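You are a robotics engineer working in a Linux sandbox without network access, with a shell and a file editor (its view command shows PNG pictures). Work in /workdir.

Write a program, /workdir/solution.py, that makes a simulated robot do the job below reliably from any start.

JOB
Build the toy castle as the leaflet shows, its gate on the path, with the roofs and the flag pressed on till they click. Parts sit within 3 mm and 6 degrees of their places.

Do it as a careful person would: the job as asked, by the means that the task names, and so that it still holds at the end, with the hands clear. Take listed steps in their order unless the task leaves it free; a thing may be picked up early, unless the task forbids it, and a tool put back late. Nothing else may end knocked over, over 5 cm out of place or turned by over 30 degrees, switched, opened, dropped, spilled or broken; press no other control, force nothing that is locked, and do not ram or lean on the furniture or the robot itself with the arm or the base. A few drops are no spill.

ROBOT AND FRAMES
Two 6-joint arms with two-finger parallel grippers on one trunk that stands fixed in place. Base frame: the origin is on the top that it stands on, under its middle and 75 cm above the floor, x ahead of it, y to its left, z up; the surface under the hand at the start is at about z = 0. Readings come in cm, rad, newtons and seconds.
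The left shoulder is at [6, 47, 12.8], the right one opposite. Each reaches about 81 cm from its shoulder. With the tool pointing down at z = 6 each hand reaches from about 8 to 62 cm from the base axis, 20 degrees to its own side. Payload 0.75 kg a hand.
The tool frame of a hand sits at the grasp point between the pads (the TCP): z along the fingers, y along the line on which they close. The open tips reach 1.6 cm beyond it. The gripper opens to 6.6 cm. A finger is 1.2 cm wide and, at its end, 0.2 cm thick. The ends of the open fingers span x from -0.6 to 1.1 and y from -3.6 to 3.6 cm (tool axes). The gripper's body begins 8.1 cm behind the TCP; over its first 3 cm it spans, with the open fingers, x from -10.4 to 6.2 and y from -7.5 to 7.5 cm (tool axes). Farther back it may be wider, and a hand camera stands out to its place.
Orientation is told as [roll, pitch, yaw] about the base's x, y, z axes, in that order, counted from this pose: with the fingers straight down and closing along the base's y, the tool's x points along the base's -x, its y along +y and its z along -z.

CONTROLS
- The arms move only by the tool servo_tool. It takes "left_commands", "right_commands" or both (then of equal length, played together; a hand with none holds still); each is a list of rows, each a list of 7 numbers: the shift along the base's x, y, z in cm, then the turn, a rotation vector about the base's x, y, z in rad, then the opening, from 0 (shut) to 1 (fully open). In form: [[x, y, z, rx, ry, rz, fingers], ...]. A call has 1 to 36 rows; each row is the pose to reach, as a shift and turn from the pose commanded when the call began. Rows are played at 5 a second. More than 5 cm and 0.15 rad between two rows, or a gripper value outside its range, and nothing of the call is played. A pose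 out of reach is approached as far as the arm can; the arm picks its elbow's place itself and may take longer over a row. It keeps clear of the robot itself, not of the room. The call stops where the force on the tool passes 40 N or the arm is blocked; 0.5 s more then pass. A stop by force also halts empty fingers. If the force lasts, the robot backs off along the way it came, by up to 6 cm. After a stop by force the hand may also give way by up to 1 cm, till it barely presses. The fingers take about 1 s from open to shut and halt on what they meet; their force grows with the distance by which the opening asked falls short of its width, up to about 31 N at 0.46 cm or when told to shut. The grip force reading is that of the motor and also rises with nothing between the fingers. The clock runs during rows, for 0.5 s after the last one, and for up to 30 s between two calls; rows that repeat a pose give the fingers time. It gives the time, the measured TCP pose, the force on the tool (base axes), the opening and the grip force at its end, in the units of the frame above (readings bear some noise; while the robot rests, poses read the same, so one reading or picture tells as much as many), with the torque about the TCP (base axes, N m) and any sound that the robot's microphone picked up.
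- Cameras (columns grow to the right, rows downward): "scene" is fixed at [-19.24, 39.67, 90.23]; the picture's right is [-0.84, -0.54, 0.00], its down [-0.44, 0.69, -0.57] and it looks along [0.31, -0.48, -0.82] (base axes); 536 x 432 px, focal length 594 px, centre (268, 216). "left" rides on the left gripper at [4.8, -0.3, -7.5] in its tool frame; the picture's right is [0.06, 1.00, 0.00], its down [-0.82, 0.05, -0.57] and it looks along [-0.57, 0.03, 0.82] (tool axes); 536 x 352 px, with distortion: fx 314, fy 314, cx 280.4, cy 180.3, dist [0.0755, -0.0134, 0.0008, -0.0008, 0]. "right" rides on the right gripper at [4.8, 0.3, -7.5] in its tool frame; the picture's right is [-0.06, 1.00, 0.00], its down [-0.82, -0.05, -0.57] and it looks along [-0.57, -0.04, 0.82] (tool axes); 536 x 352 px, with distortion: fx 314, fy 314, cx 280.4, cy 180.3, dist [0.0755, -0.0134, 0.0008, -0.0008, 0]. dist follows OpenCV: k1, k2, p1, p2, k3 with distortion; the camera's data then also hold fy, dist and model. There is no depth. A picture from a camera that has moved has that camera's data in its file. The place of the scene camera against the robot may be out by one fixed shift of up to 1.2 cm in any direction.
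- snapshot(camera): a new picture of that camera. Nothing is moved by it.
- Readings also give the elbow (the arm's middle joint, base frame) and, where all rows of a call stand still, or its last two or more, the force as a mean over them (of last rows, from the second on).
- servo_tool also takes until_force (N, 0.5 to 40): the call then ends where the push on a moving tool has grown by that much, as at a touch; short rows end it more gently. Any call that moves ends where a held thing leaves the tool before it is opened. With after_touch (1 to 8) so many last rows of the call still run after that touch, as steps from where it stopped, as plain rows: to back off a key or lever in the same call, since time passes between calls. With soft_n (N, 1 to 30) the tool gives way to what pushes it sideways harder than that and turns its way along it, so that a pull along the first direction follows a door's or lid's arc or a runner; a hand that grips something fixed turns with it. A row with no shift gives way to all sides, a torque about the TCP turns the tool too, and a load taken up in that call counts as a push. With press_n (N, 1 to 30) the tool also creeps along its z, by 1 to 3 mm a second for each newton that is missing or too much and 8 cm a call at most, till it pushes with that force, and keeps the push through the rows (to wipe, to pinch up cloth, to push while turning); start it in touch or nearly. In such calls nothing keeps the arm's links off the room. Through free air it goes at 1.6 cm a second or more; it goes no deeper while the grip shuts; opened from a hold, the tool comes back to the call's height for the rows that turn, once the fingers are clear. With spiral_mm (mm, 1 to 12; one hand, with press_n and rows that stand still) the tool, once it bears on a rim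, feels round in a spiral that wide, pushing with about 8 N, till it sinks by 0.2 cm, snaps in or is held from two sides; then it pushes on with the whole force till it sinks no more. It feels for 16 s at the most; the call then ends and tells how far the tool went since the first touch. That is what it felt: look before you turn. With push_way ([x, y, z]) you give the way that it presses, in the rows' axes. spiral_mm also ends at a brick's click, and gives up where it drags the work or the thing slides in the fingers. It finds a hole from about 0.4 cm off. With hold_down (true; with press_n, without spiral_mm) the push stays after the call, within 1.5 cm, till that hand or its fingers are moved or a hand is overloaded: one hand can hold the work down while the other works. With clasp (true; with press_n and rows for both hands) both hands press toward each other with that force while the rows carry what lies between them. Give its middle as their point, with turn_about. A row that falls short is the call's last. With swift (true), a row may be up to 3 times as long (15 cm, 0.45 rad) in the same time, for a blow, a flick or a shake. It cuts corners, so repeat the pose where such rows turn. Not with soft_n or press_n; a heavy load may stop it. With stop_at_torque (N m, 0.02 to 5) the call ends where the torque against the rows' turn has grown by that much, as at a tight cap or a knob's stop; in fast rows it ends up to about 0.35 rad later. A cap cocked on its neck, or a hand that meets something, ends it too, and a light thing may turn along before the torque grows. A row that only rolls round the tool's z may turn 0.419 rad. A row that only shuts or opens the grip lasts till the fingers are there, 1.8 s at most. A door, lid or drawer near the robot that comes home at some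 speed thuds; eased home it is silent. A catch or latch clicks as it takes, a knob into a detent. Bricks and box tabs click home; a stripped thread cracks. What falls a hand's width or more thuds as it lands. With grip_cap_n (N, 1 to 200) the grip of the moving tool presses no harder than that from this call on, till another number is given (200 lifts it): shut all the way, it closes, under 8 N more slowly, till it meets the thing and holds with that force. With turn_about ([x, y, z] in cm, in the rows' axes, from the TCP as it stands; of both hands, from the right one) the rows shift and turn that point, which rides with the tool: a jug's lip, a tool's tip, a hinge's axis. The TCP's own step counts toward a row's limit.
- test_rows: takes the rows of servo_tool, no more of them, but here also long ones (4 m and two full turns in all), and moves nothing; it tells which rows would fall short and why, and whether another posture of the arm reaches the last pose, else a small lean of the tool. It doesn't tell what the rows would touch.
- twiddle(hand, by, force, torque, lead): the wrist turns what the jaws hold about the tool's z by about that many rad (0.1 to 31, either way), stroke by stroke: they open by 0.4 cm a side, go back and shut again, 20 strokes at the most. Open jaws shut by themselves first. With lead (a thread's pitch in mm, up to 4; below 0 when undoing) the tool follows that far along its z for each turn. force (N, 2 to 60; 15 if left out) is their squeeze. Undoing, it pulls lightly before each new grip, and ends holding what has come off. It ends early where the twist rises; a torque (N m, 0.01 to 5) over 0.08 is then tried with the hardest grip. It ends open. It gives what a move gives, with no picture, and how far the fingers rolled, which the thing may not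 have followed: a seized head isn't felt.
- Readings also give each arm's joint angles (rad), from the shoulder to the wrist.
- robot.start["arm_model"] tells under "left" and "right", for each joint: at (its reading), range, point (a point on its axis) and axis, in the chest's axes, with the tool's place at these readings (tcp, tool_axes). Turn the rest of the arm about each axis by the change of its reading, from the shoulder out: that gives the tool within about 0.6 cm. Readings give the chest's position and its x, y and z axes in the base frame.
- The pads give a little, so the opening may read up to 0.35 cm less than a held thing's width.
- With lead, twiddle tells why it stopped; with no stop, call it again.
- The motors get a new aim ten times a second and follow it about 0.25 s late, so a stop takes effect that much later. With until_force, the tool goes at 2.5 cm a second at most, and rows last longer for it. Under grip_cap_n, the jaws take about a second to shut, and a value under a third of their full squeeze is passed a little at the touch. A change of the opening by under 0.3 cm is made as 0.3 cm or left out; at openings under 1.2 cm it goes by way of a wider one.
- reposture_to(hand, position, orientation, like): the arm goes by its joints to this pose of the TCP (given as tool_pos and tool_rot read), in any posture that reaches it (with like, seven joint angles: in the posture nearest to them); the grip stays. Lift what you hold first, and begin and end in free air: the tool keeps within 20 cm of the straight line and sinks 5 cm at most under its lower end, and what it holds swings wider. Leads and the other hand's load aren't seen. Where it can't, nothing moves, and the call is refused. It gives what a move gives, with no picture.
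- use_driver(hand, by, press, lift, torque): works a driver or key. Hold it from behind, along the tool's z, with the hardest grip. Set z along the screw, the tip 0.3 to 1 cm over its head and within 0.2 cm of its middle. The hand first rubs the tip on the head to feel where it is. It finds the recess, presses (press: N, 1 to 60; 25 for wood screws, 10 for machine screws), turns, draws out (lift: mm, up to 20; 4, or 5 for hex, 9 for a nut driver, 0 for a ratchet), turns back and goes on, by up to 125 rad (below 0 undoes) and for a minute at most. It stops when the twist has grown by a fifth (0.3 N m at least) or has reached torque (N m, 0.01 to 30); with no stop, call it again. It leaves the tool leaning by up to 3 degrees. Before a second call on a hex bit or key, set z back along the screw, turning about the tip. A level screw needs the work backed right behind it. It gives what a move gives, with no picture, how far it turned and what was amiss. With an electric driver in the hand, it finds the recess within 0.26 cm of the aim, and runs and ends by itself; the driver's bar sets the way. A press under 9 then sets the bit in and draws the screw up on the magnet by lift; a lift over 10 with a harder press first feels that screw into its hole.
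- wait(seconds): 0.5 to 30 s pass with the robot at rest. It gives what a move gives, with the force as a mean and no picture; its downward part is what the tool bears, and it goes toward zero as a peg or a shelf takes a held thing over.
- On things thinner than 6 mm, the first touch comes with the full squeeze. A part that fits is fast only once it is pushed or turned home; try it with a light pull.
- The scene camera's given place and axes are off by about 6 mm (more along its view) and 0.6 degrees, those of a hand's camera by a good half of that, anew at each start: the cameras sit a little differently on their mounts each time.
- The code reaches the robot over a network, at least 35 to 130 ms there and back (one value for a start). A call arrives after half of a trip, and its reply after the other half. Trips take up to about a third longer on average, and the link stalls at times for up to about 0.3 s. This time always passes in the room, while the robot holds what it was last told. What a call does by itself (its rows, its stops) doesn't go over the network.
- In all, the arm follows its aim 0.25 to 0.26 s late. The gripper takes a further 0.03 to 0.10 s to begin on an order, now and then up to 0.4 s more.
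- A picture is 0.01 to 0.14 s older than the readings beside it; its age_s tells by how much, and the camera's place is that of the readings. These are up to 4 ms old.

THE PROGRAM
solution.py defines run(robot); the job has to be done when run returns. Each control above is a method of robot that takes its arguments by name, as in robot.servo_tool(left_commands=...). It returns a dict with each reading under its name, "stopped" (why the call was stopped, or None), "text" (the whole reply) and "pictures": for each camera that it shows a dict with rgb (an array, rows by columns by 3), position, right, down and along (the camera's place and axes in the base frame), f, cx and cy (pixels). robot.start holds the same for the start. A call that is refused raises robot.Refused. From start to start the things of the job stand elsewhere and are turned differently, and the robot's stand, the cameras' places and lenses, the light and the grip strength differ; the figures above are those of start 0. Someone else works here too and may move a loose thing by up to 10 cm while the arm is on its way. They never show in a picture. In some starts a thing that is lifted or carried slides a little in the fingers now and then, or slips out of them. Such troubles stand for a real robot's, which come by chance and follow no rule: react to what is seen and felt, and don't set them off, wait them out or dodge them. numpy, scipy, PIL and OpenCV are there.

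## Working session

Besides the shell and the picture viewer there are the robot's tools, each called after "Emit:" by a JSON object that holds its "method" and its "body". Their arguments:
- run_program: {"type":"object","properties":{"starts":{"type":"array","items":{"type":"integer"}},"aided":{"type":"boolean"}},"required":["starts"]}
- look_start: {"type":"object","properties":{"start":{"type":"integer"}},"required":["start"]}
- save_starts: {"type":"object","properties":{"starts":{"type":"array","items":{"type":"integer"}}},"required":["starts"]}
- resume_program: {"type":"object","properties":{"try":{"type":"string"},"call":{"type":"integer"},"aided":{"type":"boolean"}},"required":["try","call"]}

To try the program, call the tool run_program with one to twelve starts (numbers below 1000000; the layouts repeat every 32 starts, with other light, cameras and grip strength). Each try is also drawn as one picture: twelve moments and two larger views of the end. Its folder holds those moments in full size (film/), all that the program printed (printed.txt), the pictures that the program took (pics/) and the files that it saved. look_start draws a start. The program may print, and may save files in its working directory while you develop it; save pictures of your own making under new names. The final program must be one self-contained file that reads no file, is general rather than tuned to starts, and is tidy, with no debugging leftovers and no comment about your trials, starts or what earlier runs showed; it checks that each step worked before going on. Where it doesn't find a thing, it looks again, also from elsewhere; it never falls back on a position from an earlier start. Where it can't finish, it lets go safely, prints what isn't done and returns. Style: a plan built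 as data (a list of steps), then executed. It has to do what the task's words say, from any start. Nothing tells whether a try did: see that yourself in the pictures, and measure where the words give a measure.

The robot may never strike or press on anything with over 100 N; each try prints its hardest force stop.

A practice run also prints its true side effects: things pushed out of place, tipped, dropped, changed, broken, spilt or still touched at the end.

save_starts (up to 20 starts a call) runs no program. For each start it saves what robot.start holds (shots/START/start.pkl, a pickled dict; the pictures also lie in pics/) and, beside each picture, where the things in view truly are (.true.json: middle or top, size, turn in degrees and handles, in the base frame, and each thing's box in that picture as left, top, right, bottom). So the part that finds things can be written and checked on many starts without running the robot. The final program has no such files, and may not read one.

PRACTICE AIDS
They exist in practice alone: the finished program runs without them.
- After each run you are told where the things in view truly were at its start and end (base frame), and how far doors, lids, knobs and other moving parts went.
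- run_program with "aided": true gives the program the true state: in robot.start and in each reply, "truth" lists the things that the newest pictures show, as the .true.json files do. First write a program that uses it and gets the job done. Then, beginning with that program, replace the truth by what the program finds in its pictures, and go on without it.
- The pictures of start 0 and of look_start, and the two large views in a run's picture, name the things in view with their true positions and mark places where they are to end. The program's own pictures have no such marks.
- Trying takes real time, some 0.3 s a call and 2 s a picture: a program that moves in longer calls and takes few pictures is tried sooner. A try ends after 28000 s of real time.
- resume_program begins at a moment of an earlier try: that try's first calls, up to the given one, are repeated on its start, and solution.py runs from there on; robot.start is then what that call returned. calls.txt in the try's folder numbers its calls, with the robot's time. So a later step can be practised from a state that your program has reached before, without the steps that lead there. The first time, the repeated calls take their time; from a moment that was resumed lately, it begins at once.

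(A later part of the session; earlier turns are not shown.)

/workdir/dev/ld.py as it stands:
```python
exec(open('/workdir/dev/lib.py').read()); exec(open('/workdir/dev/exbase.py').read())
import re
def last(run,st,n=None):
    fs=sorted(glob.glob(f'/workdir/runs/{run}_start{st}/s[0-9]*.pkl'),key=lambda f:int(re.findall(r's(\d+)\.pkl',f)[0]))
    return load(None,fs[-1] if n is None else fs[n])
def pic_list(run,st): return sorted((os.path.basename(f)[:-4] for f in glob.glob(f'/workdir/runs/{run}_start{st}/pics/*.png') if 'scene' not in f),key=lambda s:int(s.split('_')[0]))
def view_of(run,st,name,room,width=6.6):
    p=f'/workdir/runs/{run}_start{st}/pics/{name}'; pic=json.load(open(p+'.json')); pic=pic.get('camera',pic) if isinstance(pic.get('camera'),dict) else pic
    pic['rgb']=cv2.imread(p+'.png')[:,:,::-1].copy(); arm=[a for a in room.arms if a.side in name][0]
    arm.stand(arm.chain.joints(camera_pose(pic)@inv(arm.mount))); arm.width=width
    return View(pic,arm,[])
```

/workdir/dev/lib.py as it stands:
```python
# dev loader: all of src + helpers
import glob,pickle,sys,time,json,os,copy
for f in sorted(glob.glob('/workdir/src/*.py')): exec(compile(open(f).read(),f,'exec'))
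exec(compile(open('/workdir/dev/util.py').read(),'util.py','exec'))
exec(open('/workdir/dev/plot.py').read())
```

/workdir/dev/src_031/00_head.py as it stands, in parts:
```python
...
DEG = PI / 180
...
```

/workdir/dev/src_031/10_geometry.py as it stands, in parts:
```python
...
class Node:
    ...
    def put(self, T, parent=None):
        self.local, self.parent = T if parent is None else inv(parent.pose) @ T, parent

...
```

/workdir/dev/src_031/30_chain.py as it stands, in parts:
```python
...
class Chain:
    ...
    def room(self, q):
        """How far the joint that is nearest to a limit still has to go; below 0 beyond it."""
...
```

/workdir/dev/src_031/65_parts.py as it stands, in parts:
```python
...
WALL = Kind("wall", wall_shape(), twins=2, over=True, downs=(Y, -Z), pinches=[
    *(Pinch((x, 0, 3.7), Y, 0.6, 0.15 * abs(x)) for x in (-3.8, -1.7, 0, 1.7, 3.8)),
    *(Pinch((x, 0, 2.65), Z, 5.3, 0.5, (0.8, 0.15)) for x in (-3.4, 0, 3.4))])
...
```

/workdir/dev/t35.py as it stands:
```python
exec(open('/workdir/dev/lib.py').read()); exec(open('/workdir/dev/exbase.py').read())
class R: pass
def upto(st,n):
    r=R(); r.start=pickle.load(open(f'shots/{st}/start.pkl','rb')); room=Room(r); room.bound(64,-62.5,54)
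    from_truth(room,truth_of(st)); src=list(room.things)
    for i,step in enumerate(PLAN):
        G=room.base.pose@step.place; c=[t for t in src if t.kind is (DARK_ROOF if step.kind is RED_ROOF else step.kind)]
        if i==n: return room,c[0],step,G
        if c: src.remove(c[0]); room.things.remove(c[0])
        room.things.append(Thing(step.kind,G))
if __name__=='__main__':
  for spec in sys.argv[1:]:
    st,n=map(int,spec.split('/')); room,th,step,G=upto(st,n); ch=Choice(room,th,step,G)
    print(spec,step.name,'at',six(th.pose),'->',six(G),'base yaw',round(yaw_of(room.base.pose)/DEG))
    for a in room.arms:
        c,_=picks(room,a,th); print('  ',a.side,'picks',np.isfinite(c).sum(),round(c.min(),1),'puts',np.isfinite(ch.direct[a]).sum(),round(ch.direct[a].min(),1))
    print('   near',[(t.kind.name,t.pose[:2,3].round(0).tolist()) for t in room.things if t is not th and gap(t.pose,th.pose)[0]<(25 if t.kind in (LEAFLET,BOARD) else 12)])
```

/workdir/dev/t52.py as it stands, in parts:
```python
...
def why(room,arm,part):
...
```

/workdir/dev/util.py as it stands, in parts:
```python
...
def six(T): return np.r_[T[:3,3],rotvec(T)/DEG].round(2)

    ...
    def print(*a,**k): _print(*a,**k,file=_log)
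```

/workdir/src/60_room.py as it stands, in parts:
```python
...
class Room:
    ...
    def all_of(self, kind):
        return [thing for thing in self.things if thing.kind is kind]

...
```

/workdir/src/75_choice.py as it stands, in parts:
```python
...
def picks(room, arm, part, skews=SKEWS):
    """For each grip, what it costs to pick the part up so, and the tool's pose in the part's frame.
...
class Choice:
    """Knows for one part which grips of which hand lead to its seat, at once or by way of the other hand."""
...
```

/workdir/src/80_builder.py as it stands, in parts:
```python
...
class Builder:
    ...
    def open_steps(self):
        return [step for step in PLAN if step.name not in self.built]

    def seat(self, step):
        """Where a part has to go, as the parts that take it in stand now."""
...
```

```bash
cd /workdir && cat src/35_body.py src/40_arm.py src/30_chain.py
```

```text
# ---------------------------------------------------------------- the robot's body

PAD = np.array([0.25, 0.0, 0.0])


def finger_shape(sign):
    """A finger with its inner face at y = 0, from sections of (z, half width, inner y, outer y)."""
    cuts = [box(PAD[0] - half, PAD[0] + half, sign * inner, sign * outer, z, z) for z, half, inner, outer in (
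        (1.63, 0.52, 0.05, 0.27), (-2.4, 1.55, 0.35, 1.8), (-4.3, 2.5, 0.5, 2.5), (-5.6, 2.75, 0.55, 2.6),
        (-7.0, 2.0, 0.5, 2.5))]
    return Solid([np.vstack(pair) for pair in zip(cuts, cuts[1:])])


FINGERS = {sign: finger_shape(sign) for sign in (-1, 1)}
HAND = Solid([box(-2.3, 2.7, -7.5, 7.5, -9.8, -7.0), box(-4.3, 2.7, -2.4, 2.4, -16.0, -9.0),
              box(-10.4, -4.0, -2.6, 2.6, -14.0, -8.1), box(3.7, 6.1, -1.4, 1.4, -8.8, -6.7),
              prism(ring(3.8, 0, 8)[:, :2], -23.0, -13.0)])
FOREARM = Solid([prism(ring(3.8, 0, 8)[:, :2], -33.0, 2.0)])
UPPER_ARM = Solid([prism(ring(5.5, 0, 8)[:, :2], -32.0, 3.0)])
TURRET = Solid([prism(ring(radius, 0, 12)[:, :2], -12.8, top) for radius, top in ((6.5, 3.0), (7.6, -4.8), (11.0, -11.6))])
FORBIDDEN = Solid([prism(np.vstack([ring(7.9, 0, 16, PI / 16)[:, :2] + (x, y) for x in (-12, 3.3) for y in (-2.6, 2.6)]), -9.6, -4.8)])
FINGER_CLOUDS = [(sign, Cloud(Solid([piece]).skin(spacing), extra)) for sign in (-1, 1)
                 for piece, spacing, extra in zip(FINGERS[sign].pieces, (0.45, 0.9, 1.2, 1.2), (0, 0.2, 0.3, 0.4))]
HAND_CLOUDS = [Cloud(Solid([piece]).skin(spacing), extra)
               for piece, spacing, extra in zip(HAND.pieces, (1.5, 1.8, 1.8, 0.8, 1.8), (0.6, 0.8, 0.8, 0.3, 0.8))]
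FOREARM_CLOUD = Cloud(FOREARM.skin(4.0), 1.5)


def gripper(width):
    """The solids of a hand with their poses in the tool's frame."""
    return [(FINGERS[sign], pose((0, sign * width / 2, 0))) for sign in (-1, 1)] + [(HAND, np.eye(4))]


def hand_clouds(tools, widths):
    fingers = {sign: shifted(tools, tools[:, :3, 1] * np.reshape(widths, (-1, 1)) * sign / 2) for sign in (-1, 1)}
    return [(cloud, fingers[sign]) for sign, cloud in FINGER_CLOUDS] + [(cloud, tools) for cloud in HAND_CLOUDS]


def clearance(movers, obstacles, enough):
    """For each of the poses that the moving clouds take, how far they are from the obstacles, up to enough."""
    middles = np.array([poses[:, :3, :3] @ cloud.middle + poses[:, :3, 3] for cloud, poses in movers])
    reach = np.array([[cloud.radius + cloud.extra + enough] for cloud, _ in movers])
    least = np.full(middles.shape[1], float(enough))
    for solid, T in obstacles:
        back = inv(T)
        near = solid.distance(apply(back, middles.reshape(-1, 3))).reshape(middles.shape[:2]) < reach
        for k in np.flatnonzero(near.any(axis=1)):
            cloud, poses = movers[k]
            which = near[k] & (least > -0.3)
            if which.any():
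                there = back @ poses[which]
                points = cloud.points @ np.swapaxes(there[:, :3, :3], 1, 2) + there[:, None, :3, 3]
                apart = solid.distance(points.reshape(-1, 3)).reshape(len(there), -1).min(axis=1)
                least[which] = np.minimum(least[which], apart - cloud.extra)
    return least


# ---------------------------------------------------------------- an arm

TOOL_DOWN = np.diag([-1.0, 1.0, -1.0])
WIDEST = 6.6


class Trouble(Exception):
    """A step did not go as planned."""


class Arm:
    """Moves one arm and knows where its hand truly is."""

    def __init__(self, robot, side):
        self.robot, self.side = robot, side
        self.chain = Chain(robot.start, side)
        self.offsets = np.zeros(6)
        self.opening, self.held, self.white = 1.0, None, None
        self.clicked, self.free_push, self.halt, self.held_width = False, None, None, 0.0
        self.note(robot.start)
        self.mount = inv(self.chain.tool(self.q)) @ camera_pose(robot.start["pictures"][side])
        self.eye, self.lens = self.mount, Lens(robot.start["pictures"][side])
        self.aim, self.doubt = self.idle_aim(), 0.01

    # -- where it is

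    def note(self, reply):
        """Takes in the readings of a reply."""
        self.reply = reply
        self.width = reply[f"{self.side}_width"]
        self.clicked = self.clicked or any(sound in str(reply.get("heard")) for sound in ("snap", "click"))
        if extra(reply): print("   reply", self.side, reply["time"], extra(reply))  #DEV
        turn = Rotation.from_euler("xyz", reply[f"{self.side}_tool_rot"]).as_matrix() @ TOOL_DOWN
        read = frame(reply[f"{self.side}_tool_pos"], *turn.T)
        q = np.delete(reply[f"{self.side}_joint angles"], 2) * self.chain.signs
        weights = np.array([0.1] * 3 + [1.0] * 3)
        rows = np.vstack([self.chain.jacobian(q) * weights[:, None], np.eye(6)])
        off = np.r_[twist(inv(self.chain.tool(q)) @ read) * weights, np.zeros(6)]
        self.stand(q + np.linalg.lstsq(rows, off, rcond=None)[0])

    def stand(self, q):
        self.q, self.hand = q, Node(self.tool(q))
        if self.held:
            self.held.parent = self.hand

    def tool(self, q):
        return self.chain.tool(q + self.offsets)

    def joints(self, T):
        return self.chain.joints(T) - self.offsets

    def solids(self, q=None):
        """The arm's solids with their poses, as it stands or at these joint angles."""
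        shoulder, elbow, wrist, _, tool = self.chain.links((self.q if q is None else q) + self.offsets)
        return [(TURRET, shoulder), (UPPER_ARM, elbow), (FOREARM, wrist)] + [
            (solid, tool @ T) for solid, T in gripper(self.width)]

    def softness(self):
        """How readily the tool yields to a push from below, against what it does at half reach."""
        lever = np.linalg.norm(self.hand.pose[:2, 3] - self.chain.root[:2, 3])
        return np.clip(lever / 45, 0.55, 1.1) ** 2

    def push(self):
        """The upward force on the tool that would explain the shoulder's torque, friction included."""
        shoulder = self.chain.links(self.q)[0]
        lever = self.chain.tool(self.q)[:3, 3] - shoulder[:3, 3]
        torque = cross(lever, self.reply[f"{self.side}_wrist_force"]) + 100 * np.array(self.reply[f"{self.side}_moment"])
        return torque @ shoulder[:3, 1] / (cross(lever, Z) @ shoulder[:3, 1])

    # -- moving

    def lag(self, q, way):
        """How far the command has to lead each joint against weight and friction when it goes that way."""
        shoulder, elbow, wrist, _, tool = self.chain.links(q)
        weight = apply(tool, (-1, 0, -11))
        lever = [cross(weight - T[:3, 3], (0, 0, -1)) @ T[:3, axis] for T, axis in (
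            (shoulder, 2), (shoulder, 1), (elbow, 1), (wrist, 2), (wrist, 1), (tool, 2))]
        friction = np.array([3.2, 8 + 0.2 * abs(lever[1]), 7.5, 2.0, 2.5, 3.3])
        return (friction * way - np.array([0, 0.52, 0.12, 1.0, 0.4, 0]) * lever) / 1000

    def idle_aim(self):
        """The aim at which the arm stays where it is and presses on nothing."""
        return self.chain.tool(self.q + self.lag(self.q, 0))

    def send(self, aims):
        """Plays these commanded poses; tells whether all of them were played."""
        aims = [T for A, B in zip([self.aim, *aims], aims) for T in toward(A, B, 4.9, 0.148)]
        for first in range(0, len(aims), 36):
            part = aims[first:first + 36]
            rows = [[*(T[:3, 3] - self.aim[:3, 3]), *rotvec(T[:3, :3] @ self.aim[:3, :3].T), self.opening]
                    for T in part]
            self.note(self.robot.servo_tool(**{f"{self.side}_commands": np.round(rows, 5).tolist()}))
            self.aim = part[-1]
            self.halt = self.reply["stopped"] or next((key for key in self.reply if "out of reach" in key), None)
            if self.halt:
                self.aim, self.doubt = self.idle_aim(), 1.0
                return False
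        return True

    def learn_aim(self, goal):
        """Corrects what is believed about the robot's aim by where a move through free air has ended."""
        gain = self.doubt / (self.doubt + 0.1)
        self.aim = shifted(self.aim, gain * (self.chain.tool(self.q) - self.chain.tool(goal))[:3, 3])
        self.doubt = (1 - gain) * self.doubt + 0.001

    def expect(self, done):
        if not done:
            raise Trouble(f"the {self.side} arm was stopped: {self.halt}")

    def follow(self, path, stride=4.0):
        """Goes through these joint angles, by at most so many cm a row."""
        aims, at, last, self.free_push = [], self.q, self.chain.joints(self.aim), None
        if not np.abs(last - at).max() < 0.3:
            last = at
        for q in path:
            ahead = q + self.lag(q, np.clip((q - at) / 0.0015, -1, 1))
            for count in itertools.count(1):
                poses = self.chain.tool(np.linspace(last, ahead, count + 1))
                if (np.max([gap(A, B) for A, B in zip(poses, poses[1:])], axis=0) < (stride, 0.14)).all():
                    break
            aims, at, last = aims + list(poses[1:]), q, ahead
        return self.send(aims + aims[-1:])

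    def slide(self, T, stride=1.5):
        """Goes straight to a pose."""
        path = self.joints(np.array(toward(self.hand.pose, T, 2.0, 0.1)))
        if self.chain.room(path).min() < -0.04:
            raise Trouble("the way is out of reach")
        self.expect(self.follow(path, stride))

    def steer(self, T, point, step, way=-Z, askew=0.011):
        """Moves the aim a step that way, and sideways by as much as this point of the tool is beside its path.

        The path leads to its place at the pose T. The tool is turned only if it stands more askew than told.
        """
        here = self.hand.pose
        turn = rotvec(T[:3, :3] @ here[:3, :3].T)
        aim = pose(turn=0.7 * np.clip(turn, -0.05, 0.05) * (np.linalg.norm(turn) > askew)) @ self.aim
        off = apply(T, point) - apply(here, point)
        off = np.clip(off - (off @ way) * way, -0.5, 0.5) + step * way
        self.expect(self.send([shifted(aim, apply(self.aim, point) + off - apply(aim, point))]))

    def short_of(self, T, point, way=-Z):
        """How far this point of the tool still has to go that way to its place at the pose, and how far aside it is."""
        off = apply(T, point) - apply(self.hand.pose, point)
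        return off @ way, np.linalg.norm(off - (off @ way) * way)

    def advance(self, T, point, stride, way=-Z, within=np.inf, firm=8.0):
        """Goes step by step that way to a pose while this point of the tool is kept on its path.

        It lingers while the point is farther aside than within. It tells whether it got there;
        it ends early where the hand has stopped and pushes so firmly.
        """
        behind, lingered, soft = 0.0, 0, self.softness() if way[2] < -0.7 else 1.0
        for _ in range(150):
            left, aside = self.short_of(T, point, way)
            pressing = behind > soft * (1.3 + firm / 15) or (
                behind > 0.35 * soft and self.push() > max(self.free_push or 0, 3) + firm)
            lingered = lingered + 1 if aside > within and lingered < 3 and (behind < 0.3 or pressing or left < 0.06) else 0
            if (left < 0.06 or pressing) and not lingered or self.clicked:
                break
            step = min(stride * min(0.3 + soft, 1), max(0.6 * left, 0.1 * soft + behind / 3)) + min(behind / 4, 0.1 * soft)
            step = 0.02 * soft if lingered else min(step, 0.3 * soft) if behind > 0.6 * soft else step
            self.steer(T, point, step, way, 0.025 if within < 0.15 else 0.011)
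            gone = left - self.short_of(T, point, way)[0]
            behind = max(0.0, behind + step - gone)
            if gone > 0.06 and self.push() < (np.inf if self.free_push is None else self.free_push + 3):
                self.free_push = max(self.push(), self.free_push or 0)
            TRACE(self, T, point, behind)  #DEV
        return left < 0.06

    def press(self, point, most=30.0):
        """Presses straight down, step by step harder, until there is a click or the hand gives way."""
        start = self.hand.pose
        for _ in range(25):
            lifted, aside = self.short_of(start, point)
            if self.clicked or self.push() > most or -lifted > 0.5 or aside > 0.45:
                break
            self.steer(start, point, 0.19 * self.softness(), askew=0.06)
            PRESS(self, start, point)  #DEV
        return self.clicked

    def lost_hold(self):
        return self.held is not None and self.width < max(0.5 * self.held_width, self.held_width - 1.0)

    def jaws(self, width):
        self.opening = float(np.clip(width / WIDEST, 0, 1))
        self.send([self.aim] * 3)

    def look(self, screens):
        """A new picture of the hand's camera."""
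        picture = self.robot.snapshot(camera=self.side)["pictures"][self.side]
        q = self.chain.joints(camera_pose(picture) @ inv(self.mount))
        if np.abs(q - self.q).max() < 0.05:
            self.stand(q)
        return View(picture, self, screens + self.solids()[:2])


# ---------------------------------------------------------------- an arm's joints

def spin(axis, angle, reach=0.0):
    """Poses that turn about y or z by these angles and then go so far along the new z."""
    T = np.zeros(np.shape(angle) + (4, 4))
    T[..., range(4), range(4)] = 1
    i, j = {"y": (2, 0), "z": (0, 1)}[axis]
    T[..., i, i] = T[..., j, j] = np.cos(angle)
    T[..., j, i], T[..., i, j] = np.sin(angle), -np.sin(angle)
    T[..., :3, 3] = reach * T[..., :3, 2]
    return T


class Chain:
    """Waist, shoulder, elbow, forearm roll, wrist pitch and wrist roll, as the motors read them."""

    def __init__(self, start, side):
        model = start["arm_model"][side]
        points = np.array(model["point"])
        upper, fore = points[3] - points[1], points[5] - points[3]
        self.root = squared(frame(start["chest position"], *start["chest axes"])) @ pose(points[1])
        self.upper, self.fore = np.linalg.norm(upper), np.linalg.norm(fore)
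        self.hand = np.linalg.norm(model["tcp"] - points[5])
        self.bend = np.arctan2(upper[:2] @ unit(fore[:2]), upper[2]) - model["at"][1]
        self.inward = 1 if side == "right" else -1
        self.signs = np.array([self.inward, 1, 1, self.inward, 1, self.inward])

    def links(self, q):
        """The frames at the shoulder, the elbow, the wrist (before and after its pitch) and the tool."""
        shoulder = self.root @ spin("z", q[..., 0])
        elbow = shoulder @ spin("y", q[..., 1] + self.bend, self.upper)
        wrist = elbow @ spin("y", q[..., 2] - self.bend, self.fore) @ spin("z", q[..., 3])
        hand = wrist @ spin("y", q[..., 4])
        return shoulder, elbow, wrist, hand, hand @ spin("z", q[..., 5], self.hand)

    def tool(self, q):
        return self.links(q)[-1]

    def joints(self, T):
        """The joint angles for these poses of the tool; not a number where it is out of reach."""
        T = inv(self.root) @ T
        x, y, z = np.moveaxis(T[..., :3, 3] - self.hand * T[..., :3, 2], -1, 0)
        cos = (x * x + y * y + z * z - self.upper ** 2 - self.fore ** 2) / (2 * self.upper * self.fore)
        elbow = np.arccos(np.where(np.abs(cos) < 1, cos, np.nan))
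        lift = np.arctan2(np.hypot(x, y), z) - np.arctan2(self.fore * np.sin(elbow), self.upper + self.fore * cos)
        waist = np.arctan2(y, x)
        R = np.swapaxes(spin("z", waist) @ spin("y", lift + elbow), -1, -2) @ T
        return np.stack([waist, lift - self.bend, elbow + self.bend, np.arctan2(R[..., 1, 2], R[..., 0, 2]),
                         np.arccos(np.clip(R[..., 2, 2], -1, 1)), np.arctan2(R[..., 2, 1], -R[..., 2, 0])], axis=-1)

    def jacobian(self, q):
        """How the tool moves, in its own axes, with each joint."""
        shoulder, elbow, wrist, hand, tool = inv(self.tool(q)) @ np.array(self.links(q))
        axes = np.array([shoulder[:3, 2], shoulder[:3, 1], elbow[:3, 1], wrist[:3, 2], wrist[:3, 1], tool[:3, 2]])
        points = np.array([shoulder, shoulder, elbow, wrist, wrist, tool])[:, :3, 3]
        return np.hstack([cross(points, axes), axes]).T

    def room(self, q):
        """How far the joint that is nearest to a limit still has to go; below 0 beyond it."""
        own = q * self.signs
        room = np.minimum((own - JOINTS_LOW).min(axis=-1), (JOINTS_HIGH - own).min(axis=-1))
        bracket = 10.4 * -np.cos(q[..., 5]) + 2.6 * np.abs(np.sin(q[..., 5]))
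        bracket = 6.0 * np.sin(q[..., 4]) + np.maximum(bracket, 0) * np.minimum(np.cos(q[..., 4]), 0) - 4.2
        return np.nan_to_num(np.minimum(room, np.where(q[..., 4] > PI / 2, bracket / 10, 1.0)), nan=-1.0)


JOINTS_LOW = np.array([-1.15, -1.7, 0.55, -2.6, 0.25, -3.0])
JOINTS_HIGH = np.array([1.34, 1.17, 2.9, 2.6, 2.13, 3.0])
```

```bash
cd /workdir && grep -n "SAVED\|Setback\|=====" runs/037_start188/log.txt | cut -c1-150 | tail -45; cat > dev/t70.py <<'EOF'
exec(open('/workdir/dev/ld.py').read())
src=open('/workdir/dev/t52.py').read().split('\n',1)[1].split("if __name__")[0]; exec(src)
b=last('037',188,9); room=b.room
for t in room.things: print(t.kind.name, six(t.pose), t.parent and getattr(t.parent,'kind',None) and t.parent.kind.name)
step=b.open_steps()[0]; part=[p for p in room.all_of(WALL) if p not in b.built.values()][0]
print(step.name, six(part.pose))
for a in room.arms: print(a.side,a.offsets.round(3), a.chain.root[:3,3])
for a in room.arms: why(room,a,part)
ch=Choice(room,part,step,b.seat(step))
for a in room.arms:
    c,_=picks(room,a,part); print('  ',a.side,'picks',np.isfinite(c).sum(),round(c.min(),1),'puts',np.isfinite(ch.direct[a]).sum(),round(ch.direct[a].min(),1))
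EOF
python3 dev/t70.py 2>&1 | cut -c1-200
```

```text
33:SAVED 0 t 178.9 cpu 22 things 14
34:===== tall tower pick left 0.2 [ -0.25   0.     9.6  180.    -0.     0.  ]
67:SAVED 1 t 233.5 cpu 26 things 14
68:===== left tower pick left 1.0 [   0.62   -0.      6.77   -0.   -150.     -0.  ]
128:SAVED 2 t 309.6 cpu 31 things 14
129:===== right tower pick left 3.7 [   0.19   -0.34    6.94 -128.75   74.33   53.33]
148:Setback: the left arm was stopped: the held thing left the tool
152:SAVED 3 t 362.5 cpu 35 things 14
153:===== right tower pick left 6.9 [  0.     0.8    6.45  69.28  69.28 -69.28]
167:Setback: the left arm was stopped: the held thing left the tool
171:SAVED 4 t 409.5 cpu 41 things 14
172:===== right tower pick left 6.9 [   0.64    0.37    5.81   57.99   15.54 -140.  ]
191:Setback: the left arm was stopped: the held thing left the tool
194:SAVED 5 t 457.8 cpu 50 things 14
195:===== right tower pick left 6.4 [  0.73  -0.42   2.23 -93.91  25.16 122.39]
247:SAVED 6 t 554.4 cpu 56 things 14
248:===== right wall pick right 0.6 [   0.45    0.      4.41   -0.   -165.     -0.  ]
336:SAVED 7 t 668.4 cpu 66 things 14
337:Setback: the wall could not be gripped where it was
340:SAVED 8 t 681.3 cpu 68 things 14
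341:Setback: the wall could not be gripped where it was
344:SAVED 9 t 688.7 cpu 70 things 14
345:Setback: the wall could not be gripped where it was
348:SAVED 10 t 706.2 cpu 72 things 14
349:Setback: the wall could not be gripped where it was
352:SAVED 11 t 722.8 cpu 73 things 14
353:Setback: the wall could not be gripped where it was
356:SAVED 12 t 735.0 cpu 75 things 14
357:Setback: the wall could not be gripped where it was
360:SAVED 13 t 749.5 cpu 78 things 14
361:Setback: the wall could not be gripped where it was
364:SAVED 14 t 761.8 cpu 80 things 14
365:Setback: the wall could not be gripped where it was
368:SAVED 15 t 775.5 cpu 81 things 14
369:Setback: the wall could not be gripped where it was
base [22.06  2.53  0.02 -0.38 -0.34  1.52] None
leaflet [ 47.93  -3.73   0.24  -1.75   0.95 -90.03] None
board [ 16.04 -25.71   0.09  -0.09  -0.17 -95.51] None
tall tower [ 21.88  10.03   0.51  -0.2   -0.33 -87.58] base
short tower [15.59 -1.43  0.55 -0.2   0.16 31.46] base
red roof [21.21 53.48  0.01 -0.31 -0.33 22.96] None
dark roof [17.05 23.43  0.02  0.07  0.19 63.48] None
dark roof [41.47 35.37  0.14  0.07  0.14 48.43] None
wall [ 11.49 -21.29   0.99   0.44  -1.12 -95.49] board
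wall [ 25.25   4.58   1.33  -0.69   0.36 121.48] base
gate [ 30.72 -18.29   0.07  -0.6   -0.16  98.2 ] None
portcullis [ 19.35 -32.52   1.07   1.51  -1.99 -95.63] board
flag [ 22.42 -28.52   1.82  96.69  44.09  19.15] None
short tower [ 28.66  -1.03   0.58  -0.27   0.12 151.06] base
left wall [ 11.49 -21.29   0.99   0.44  -1.12 -95.49]
left [-0.004 -0.008  0.005  0.009 -0.004  0.043] [ 5.99 47.01 12.8 ]
right [-0.013  0.003 -0.013  0.038  0.027 -0.008] [  5.99 -46.99  12.8 ]
   left 0.08 -22 0 0.053 short tower 0.16 0.3 60 0.6 [-3.8, 0.0, 3.7]
   left 0.08 -22 0 0.031 short tower 0.37 0.3 52 0.6 [-3.8, 0.0, 3.7]
   left 0.08 -22 0 0.038 short tower 0.84 0.3 60 0.6 [-1.7, 0.0, 3.7]
   left 0.08 -22 -8 0.076 short tower 0.14 0.3 62 0.6 [-3.8, 0.0, 3.7]
   left 0.08 -22 -8 0.041 board 1.21 0.3 47 0.6 [-3.8, 0.0, 3.7]
   left 0.08 -22 -8 0.059 short tower 0.77 0.3 54 0.6 [-3.8, 0.0, 3.7]
   left 0.08 -22 -8 0.061 short tower 1.03 0.3 62 0.6 [-1.7, 0.0, 3.7]
   left 0.08 -22 -8 0.045 board 1.55 0.3 54 0.6 [-1.7, 0.0, 3.7]
   right 0.08 11 0 0.076 board 1.4 0.3 30 0.6 [-3.8, 0.0, 3.7]
   right 0.08 11 0 0.085 board 1.4 0.3 30 0.6 [-3.8, 0.0, 3.7]
   right 0.08 11 0 0.101 18 0.72 0.3 30 0.6 [-1.7, 0.0, 3.7]
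   right 0.08 11 0 0.111 18 0.51 0.3 30 0.6 [-1.7, 0.0, 3.7]
   right 0.08 11 0 0.033 board 1.46 0.3 15 0.6 [1.7, 0.0, 3.7]
   right 0.08 11 0 0.042 18 1.11 0.3 15 0.6 [1.7, 0.0, 3.7]
   right 0.08 0 -8 0.034 board 1.37 0.3 7 0.6 [-3.8, 0.0, 3.7]
   right 0.08 0 -8 0.069 board 1.27 0.3 16 0.6 [-3.8, 0.0, 3.7]
   left picks 0 inf puts 30 1.1
   right picks 0 inf puts 0 inf
```

```bash
cd /workdir && cat > dev/t70.py <<'EOF'
exec(open('/workdir/dev/ld.py').read())
b=last('037',188,9); room=b.room
step=b.open_steps()[0]; part=[p for p in room.all_of(WALL) if p not in b.built.values()][0]
part.put(part.pose)
for yaw in (0,2,4,6,8,11,-4,-8,-11):
  for a in room.arms:
    c,_=picks(room,a,part,[(0,yaw*DEG,0)]); print(yaw,a.side,'picks',np.isfinite(c).sum(),round(c.min(),1),end='; ')
  print()
EOF
python3 dev/t70.py 2>&1 | cut -c1-200; sed -n 200,330p runs/037_start198/log.txt | grep -v "^ *tr \|^   t " | cut -c1-170 | head -90
```

```text
0 left picks 0 inf; 0 right picks 0 inf; 
2 left picks 0 inf; 2 right picks 0 inf; 
4 left picks 0 inf; 4 right picks 0 inf; 
6 left picks 0 inf; 6 right picks 2 1.5; 
8 left picks 0 inf; 8 right picks 4 1.0; 
11 left picks 0 inf; 11 right picks 8 0.8; 
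-4 left picks 0 inf; -4 right picks 0 inf; 
-8 left picks 0 inf; -8 right picks 0 inf; 
-11 left picks 0 inf; -11 right picks 0 inf; 
===== left wall pick right 0.0 [ -0.25   0.     4.5  180.     0.     0.  ]
   [28] t450 spot 0.9 0.81 [-0.05 -0.03  0.06  0.18  0.29 -0.  ]
   [29] t453 spot 0.9 0.78 [ 0.06  0.01  0.03  0.01 -0.34 -0.24]
       -0.5  -1.2 z  24.8 b 0.4 P  1.5/ 1.5 [-7.  5.  6.]
        1.8   1.9 z  20.7 b 0.5 P  3.5/ 3.5 [ 6. -2.  3.]
        0.3   0.6 z  19.2 b 0.0 P  3.9/ 3.9 [3. 2. 2.]
       -0.6  -0.2 z  16.4 b 1.2 P  3.9/ 3.9 [4. 0. 2.]
       -0.6  -0.2 z  12.3 b 1.5 P  3.8/ 3.9 [ 7. -2.  2.]
       -0.0   0.4 z   8.5 b 2.1 P  6.1/ 6.1 [ 7. -2. -1.]
        0.4   0.7 z   3.8 b 1.8 P  4.0/ 6.1 [ 7. -2. -0.]
        0.3  -0.3 z   0.7 b 1.4 P  4.4/ 6.1 [ 7. -1. -2.]
        0.2  -0.6 z  -0.8 b 1.0 P  4.2/ 6.1 [ 7. -2. -2.]
        0.4  -0.1 z   0.6 b 0.0 P  4.8/ 6.1 [ 7. -1. -2.]
       -0.0  -0.5 z   0.2 b 0.0 P  4.2/ 6.1 [ 6. -1. -2.]
   gripped 0.49 0.6 [ 0.05 -0.   -0.02  0.03 -0.36  0.11] 28.0
  put 0.0 0.0
INJECT drop wall [  24.75  -13.18   16.69    3.36    1.57 -120.91]
Setback: the right arm was stopped: the held thing left the tool
  stand base 0.87 [-0.11  0.16  0.03 -0.11  0.01 -0.28]
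  stand board 0.9 [-0.05 -0.15 -0.03 -0.01  0.06  0.29]
  note [ 27. -29.] 0.00 lead inf None None views 3
  note [ 37. -29.] 0.00 lead inf None None views 4
  note [ 25. -10.] 0.86 lead 58 wall [ 27.91 -13.92   1.59 -67.11 -71.59  71.51] views 4
SAVED 5 t 486.2 cpu 47 things 14
===== left wall pick right 0.0 [ -0.25   0.     4.5  180.     0.     0.  ]
   [30] t493 spot 0.9 0.82 [ 0.08  0.05  0.04  0.28  0.02 -0.04]
   [31] t496 spot 0.88 0.76 [-0.03  0.02 -0.01  0.16  0.08 -0.07]
        0.3   0.3 z  25.1 b 0.2 P  4.1/ 4.1 [-7.  2.  0.]
        0.2  -0.3 z  21.4 b 1.2 P  4.4/ 4.4 [-7.  2. -0.]
        0.6   0.0 z  16.2 b 1.0 P  3.6/ 4.4 [-7.  2. -0.]
        0.1  -0.6 z  10.9 b 0.7 P  4.9/ 4.9 [-7.  2. -1.]
       -0.4  -0.8 z   6.2 b 0.8 P  3.8/ 4.9 [-6.  2. -1.]
        1.0  -0.0 z   1.0 b 0.0 P  3.3/ 4.9 [-6.  1. -1.]
        0.1  -0.5 z   0.2 b 0.0 P  3.4/ 4.9 [-8.  3. -1.]
        0.2  -0.1 z   2.0 b 0.4 P  4.2/ 4.9 [-6.  2. -1.]
       -0.4  -0.2 z   0.3 b 0.0 P  3.8/ 4.9 [-7.  3. -3.]
   gripped 0.49 0.6 [ 0.02  0.04 -0.02 -0.16  0.42  0.16] 28.2
  put 0.0 0.0
   [32] t518 watch [0.88 0.9  0.9 ] [0.16 0.06 0.1  0.85 0.07 0.25]
        0.6  -1.3 z   1.2 b 0.0 P  0.6/ 0.6 [-13.   3.   1.]
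        1.7   0.9 z   1.3 b 1.0 P  2.4/ 0.6 [-4. -1. -1.]
        0.4   0.6 z  -1.0 b 0.1 P  3.3/ 3.3 [-6. -0.  0.]
       -0.1   0.2 z   8.2 b 0.0 P  2.7/ 3.3 [-8. -0.  1.]
       -0.1  -0.1 z   6.9 b 0.0 P  1.8/ 3.3 [-8.  0.  1.]
        0.2   0.3 z   6.7 b 1.1 P  1.8/ 3.3 [-7. -1.  1.]
        0.2  -0.3 z   4.2 b 0.0 P  3.2/ 3.3 [-7. -1.  0.]
       -0.1   0.1 z   3.9 b 0.9 P  2.6/ 3.3 [-5. -1.  0.]
        0.0   0.3 z   3.7 b 2.1 P  3.2/ 3.3 [-4. -1.  0.]
        0.1   0.9 z   2.3 b 2.5 P  4.1/ 4.1 [-2. -2.  0.]
        0.3   0.4 z   1.5 b 1.8 P  3.7/ 4.1 [-3. -2. -0.]
       -0.7  -1.1 z  -2.4 b 0.0 P  2.9/ 4.1 [-7.  0.  0.]
       -0.7  -1.2 z  -2.6 b 0.0 P  0.1/ 4.1 [-7.  0.  0.]
       -0.6  -1.2 z  -2.8 b 0.0 P -1.1/ 4.1 [-8.  0.  0.]
       -0.2  -0.2 z  -4.0 b 0.0 P -2.6/ 4.1 [-9.  1.  0.]
   [35] t538 watch [0.88 0.88 0.89] [ 0.14 -0.11  0.01 -0.63 -0.61 -0.06]
       -0.6  -0.1 z   7.5 b 0.0 P  2.0/ 4.1 [-1. 10. -1.]
       -0.4   0.6 z   4.7 b 1.7 P  3.3/ 4.1 [ 3.  8. -1.]
       -0.5   0.1 z   2.4 b 2.7 P  2.3/ 4.1 [ 4.  7. -1.]
       -0.1   0.1 z   0.6 b 3.3 P  3.2/ 4.1 [ 6.  7. -3.]
        0.4  -0.0 z   9.8 b 0.0 P  3.8/ 4.1 [ 7.  6. -4.]
        0.3   0.2 z   8.7 b 0.1 P  3.2/ 4.1 [ 8.  6. -3.]
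        0.3   0.4 z   7.5 b 0.1 P  3.3/ 4.1 [ 8.  6. -3.]
        0.3   0.3 z   7.1 b 0.9 P  4.7/ 4.1 [ 8.  6. -3.]
        0.3  -0.1 z   5.7 b 1.0 P  3.5/ 4.1 [ 7.  5. -4.]
        0.5   0.3 z   4.3 b 1.0 P  3.6/ 4.1 [ 8.  5. -4.]
       -0.2   0.2 z   2.9 b 1.1 P  3.3/ 4.1 [ 9.  5. -3.]
       -0.1   0.1 z   1.7 b 1.4 P  3.5/ 4.1 [10.  4. -4.]
       -0.6  -0.6 z  -0.6 b 0.6 P  3.1/ 4.1 [ 8.  5. -4.]
       -0.6  -0.7 z  -1.0 b 0.3 P  1.7/ 4.1 [ 8.  5. -4.]
       -0.5  -0.8 z  -2.1 b 0.0 P  2.2/ 4.1 [ 5.  6. -4.]
       -0.6  -0.8 z  -3.6 b 0.0 P  0.9/ 4.1 [ 2.  8. -4.]
   [38] t556 watch [0.81 0.84 0.85] [ 0.04  0.21  0.06  1.34 -0.03  0.08]
        1.4   0.2 z  55.3 b 2.6 P  4.1/ 4.1 [ -8. -11.  -2.]
        0.9   0.0 z  48.2 b 2.2 P  3.5/ 4.1 [ 3. -5.  0.]
        0.8  -0.3 z  42.3 b 2.9 P  3.7/ 4.1 [ 3. -5. -1.]
        0.7   0.6 z  36.1 b 3.5 P  4.4/ 4.4 [ 5. -5. -4.]
        0.1  -0.0 z  28.4 b 2.6 P  4.9/ 4.9 [ 5. -6. -4.]
        0.0  -0.2 z  21.4 b 2.2 P  3.8/ 4.9 [ 4. -7. -4.]
        0.2  -0.1 z  15.0 b 2.4 P  4.4/ 4.9 [ 4. -7. -4.]
       -0.1  -0.6 z   8.6 b 2.6 P  4.3/ 4.9 [ 3. -7. -4.]
        0.1  -0.1 z   4.3 b 4.1 P  9.7/ 4.9 [ 3. -7. -4.]
        0.6   0.7 z   3.2 b 6.4 P 15.9/ 4.9 [ 8. -9. -4.]
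        0.7   0.8 z  21.2 b 2.0 P 14.7/ 4.9 [11. -5. -2.]
        0.7   0.8 z  21.2 b 4.6 P 14.6/ 4.9 [11. -4. -0.]
   sunk 0.62 False
   blocked at 0.62
   [41] t576 watch [0.75 0.86 0.86] [ 0.45 -0.06 -0.04 -0.36 -1.67 -0.02]
       -0.4   0.0 z   1.3 b 0.0 P  0.0/ 0.0 [-6.  2. -1.]
       -0.7  -0.1 z   1.4 b 0.9 P -1.0/ 0.0 [-5.  1. -1.]
       -0.7   0.5 z   0.8 b 1.8 P  1.1/ 0.0 [-1.  0. -1.]
```

```bash
cd /workdir && cat src/20_shapes.py src/00_head.py
```

```text
# ---------------------------------------------------------------- the toy's parts
# Each part has its origin in the middle of its foot and z up, as it stands in the castle.

class Shape:
    """What a kind of thing looks like: its solid and points along the edges that a camera sees.

    Its marks are dark spots on its faces, given as poses with x outward and y across the mark.
    """

    def __init__(self, colour, pieces, painted=(), spacing=0.25, bulk=None, hides=True, marks=()):
        self.colour, self.spacing, self.hides, self.marks = colour, spacing, hides, np.reshape(marks, (-1, 4, 4))
        self.solid = Solid(pieces)
        self.bulk = Solid(bulk or [self.solid.corners[ConvexHull(self.solid.corners).vertices]])
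        rows = self.solid.creases(spacing)
        twins = [j for i, j in cKDTree(rows[:, :3]).query_pairs(0.75 * spacing)
                 if abs(rows[i, 3:6] @ rows[j, 3:6]) > 0.999
                 and np.linalg.norm(cross(rows[i, :3] - rows[j, :3], rows[i, 3:6])) < 0.01]
        rows = np.delete(rows, twins, axis=0)
        self.painted = np.zeros(len(rows), bool)
        for outline, normal in painted:
            for a, b in zip(outline, np.roll(outline, 1, axis=0)):
                points = along_line(a, b, spacing)
                rows = np.vstack([rows] + [np.r_[p, unit(b - a), normal, normal] for p in points])
        self.painted = np.arange(len(rows)) >= len(self.painted)
        self.points, self.ways, self.one, self.other = np.split(rows, 4, axis=1)
        self.rounded = ((self.one * self.other).sum(1) > 0.9) & ~self.painted

    @cached_property
    def cloud(self):
        return Cloud(self.bulk.skin(0.8))

    @cached_property
    def body(self):
        """Points spread through the solid."""
        random, pieces = np.random.default_rng(0), self.solid.pieces
        areas = np.array([ConvexHull(piece).area for piece in pieces])
        return np.array([random.dirichlet(np.full(len(pieces[k]), 2 / len(pieces[k]))) @ pieces[k]
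                         for k in random.choice(len(pieces), 60, p=areas / areas.sum())])

    def halo(self, eye, by):
        """Points that lie by so much outside the outline as it is seen from the eye."""
        rays = self.points - eye
        which = np.flatnonzero((rays * self.one).sum(1) * (rays * self.other).sum(1) < 0)
        which = which[::1 + len(which) // 150]
        out = unit(cross(rays[which], self.ways[which]))
        out *= np.sign((out * (self.one + self.other)[which]).sum(1, keepdims=True))
        points = self.points[which] + by * out
        points = points[~self.solid.hides(eye, 3 * points - 2 * eye, min(by / 2, 0.25))]
        return points[::1 + len(points) // 70]


def tower_shape(height, windows, half=2.2, groove=0.35, depth=0.6, mouth=0.05, foot=0.8, inset=0.02, ww=0.345, wh=1.12, wp=0.45):
    """A hexagonal tower; its two grooves lie 30 degrees to either side of x."""
    body = np.vstack([hexagon(half, foot), hexagon(half, height)])
    sides = []
    for angle in (-PI / 6, PI / 6):
        out, across = placed(yaw=angle)[:3, :2].T
        sides.append([[(out, half - depth)]] + [
            [(-s * across, -groove), (out - s * across, half - groove - mouth)] for s in (-1, 1)])
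    pieces = [np.vstack([hexagon(half - inset, 0), hexagon(half - inset, foot)])]
    for a, b in ((0, 0), (0, 2), (1, 0), (1, 1), (2, 1), (2, 2)):
        piece = body
        for normal, limit in sides[0][a] + sides[1][b]:
            piece = clipped(piece, normal, limit)
        pieces.append(piece)
    painted = []
    for angle, sill in itertools.product(np.arange(90, 271, 60) * DEG, windows):
        outline = [(half, y, sill + z) for y, z in ((-ww, 0), (ww, 0), (ww, wh), (0, wh + wp), (-ww, wh))]
        painted.append((apply(placed(yaw=angle), outline), placed(yaw=angle)[:3, 0]))
    marks = [(angle, sill + z) for angle in range(90, 271, 60) for sill in windows for z in (0.25, 0.6, 0.95)]
    marks += itertools.product((-30, 30), np.arange(1.3, height - 0.3, 0.6))
    return Shape("grey", pieces, painted, marks=[placed(yaw=angle * DEG) @ placed(half, 0, z) for angle, z in marks])


def base_shape(span=13.0, rim=3.2, socket=2.275, top=1.33, floor=0.5, pw=1.5, p0=-6.8, p1=-0.8, pz=0.06):
    """The green plate; the path leaves it toward -y."""
    middles = ring(span / np.sqrt(3), 0, 3, PI / 2)
    outline = np.vstack([hexagon(rim, 0, PI / 2) + middle for middle in middles])[:, :2]
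    outline = outline[ConvexHull(outline).vertices]
    pieces = [prism(outline, 0, top), prism(outline, 0, floor)]
    for middle in middles:
        pieces[0] = clipped(pieces[0], unit(middle), np.linalg.norm(middle) - 1.2 * socket)
        corner = clipped(prism(outline, 0, top), -unit(middle), -3.0)
        pieces += [clipped(corner, -out, -out @ middle - socket) for out in ring(1, 0, 6)]
    path = np.array([(-pw, p0, top), (pw, p0, top), (pw, p1, top), (-pw, p1, top)])
    return Shape("green", pieces, [(path + (0, 0, pz), (0, 0, 1))], spacing=0.35, hides=False)


PATH = Solid([box(-1.5, 1.5, -6.8, -0.8, 1.3, 1.4)])


def wall_shape(half=4.8, thick=0.3, body=4.5, top=5.3, merlon=0.485, pitch=1.7):
    pieces = [box(-half, half, -thick, thick, 0, body)]
    pieces += [box(k * pitch - merlon, k * pitch + merlon, -thick, thick, 0, top) for k in range(-2, 3)]
    return Shape("tan", pieces)


def gate_shape(half=4.8, thick=0.3, body=4.5, top=5.3, m0=2.915, m1=3.885, wide=2.5, deep=0.8, high=5.8,
               slot=1.75, gap=0.21, arch=1.3, spring=2.62):
    pieces, bulk = [], [box(-arch, arch, -deep, deep, 3.8, high)]
    for s in (-1, 1):
        pieces += [box(s * wide, s * half, -thick, thick, 0, body), box(s * m0, s * m1, -thick, thick, 0, top),
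                   box(s * slot, s * wide, -deep, deep, 0, high), box(s * arch, s * wide, -deep, -gap, 0, high),
                   box(s * arch, s * wide, gap, deep, 0, high)]
        angles = np.linspace(0, PI, 7)
        bow = np.column_stack([arch * np.cos(angles), spring + arch * np.sin(angles)])
        pieces += [plate([a, b, (a[0], high), (b[0], high)], s * gap, s * deep) for a, b in zip(bow, bow[1:])]
        bulk += [box(s * wide, s * half, -thick, thick, 0, top), box(s * arch, s * wide, -deep, deep, 0, high)]
    return Shape("tan", pieces, bulk=bulk)


def portcullis_shape():
    """Of its grille, one row of holes tells which end is which."""
    holes = [(np.array([(x + dx, s * 0.15, 1.8 + dz) for dx, dz in ((-0.24, -0.26), (0.24, -0.26), (0.24, 0.26), (-0.24, 0.26))]),
              s * Y) for x in (-1.05, -0.35, 0.35, 1.05) for s in (-1, 1)]
    return Shape("black", [box(-1.7, 1.7, -0.15, 0.15, 0, 7.4)], holes, spacing=0.15)


def roof_shape(colour, half=2.6, skirt=0.9, top=4.9, crown=0.01, pin=0.0, pin_top=4.9):
    pieces = [np.vstack([hexagon(half, 0), hexagon(half, skirt), hexagon(crown, top)])]
    if pin:
        pieces.append(np.vstack([ring(pin, top, 16), ring(pin, pin_top, 16)]))
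    return Shape(colour, pieces)


def flag_shape(cup=0.65, cup_top=1.05, neck=1.46, pole=0.24, high=5.2, f0=3.13, f1=5.02, reach=2.98, tip=4.07, thick=0.12):
    """The pennant points along x."""
    pieces = [np.vstack([ring(cup, 0, 16), ring(cup, cup_top, 16), ring(pole, neck, 16)]),
              np.vstack([ring(pole, neck, 16), ring(pole, high, 16), ring(0.08, high + 0.2, 16)]),
              plate([(0, f0), (reach, tip), (0, f1)], -thick, thick)]
    return Shape("yellow", pieces, spacing=0.15, bulk=pieces)


def board_shape():
    """The stand in which the walls and the portcullis wait."""
    pieces = [box(-10.1, 10.1, -7.5, 7.5, 0, 0.9)]
    for s in (-1, 1):
        pieces += [box(x - 0.75, x + 0.75, y + s * 0.36, y + s * 1.1, 0.9, 2.2) for x in (-7.55, -0.25) for y in (-5, 0, 5)]
        pieces.append(box(4.75, 8.25, 4 + s * 0.21, 4 + s * 0.97, 0.9, 2.3))
    return Shape("brown", pieces, spacing=0.35, bulk=pieces + [box(5.65, 6.15, -4.4, -3.9, 0.9, 1.7)], hides=False)


def leaflet_shape():
    """The sheet leans back from the front edge of its foot; it faces -y."""
    sheet = np.array([(x, y + more, z) for x in (-21, 21) for y, z in ((-9.65, 0), (4.5, 26.7)) for more in (0, 0.3)])
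    return Shape("grey", [sheet], spacing=1.0, bulk=[np.vstack([sheet, box(-21, 21, -9.65, 9.65, 0, 0.3)])])
"""Builds the toy castle of the leaflet with a two-armed robot.

Lengths are in cm and angles in rad. A pose is a 4 x 4 matrix.
"""
import itertools
from contextlib import contextmanager, suppress
from dataclasses import dataclass, field
from functools import cached_property

import cv2
import numpy as np
from scipy.linalg import block_diag
from scipy.optimize import least_squares
from scipy.sparse.csgraph import dijkstra
from scipy.spatial import ConvexHull, cKDTree
from scipy.spatial.transform import Rotation

cv2.setNumThreads(1)
PI = np.pi
DEG = PI / 180
X, Y, Z = np.eye(3)
```

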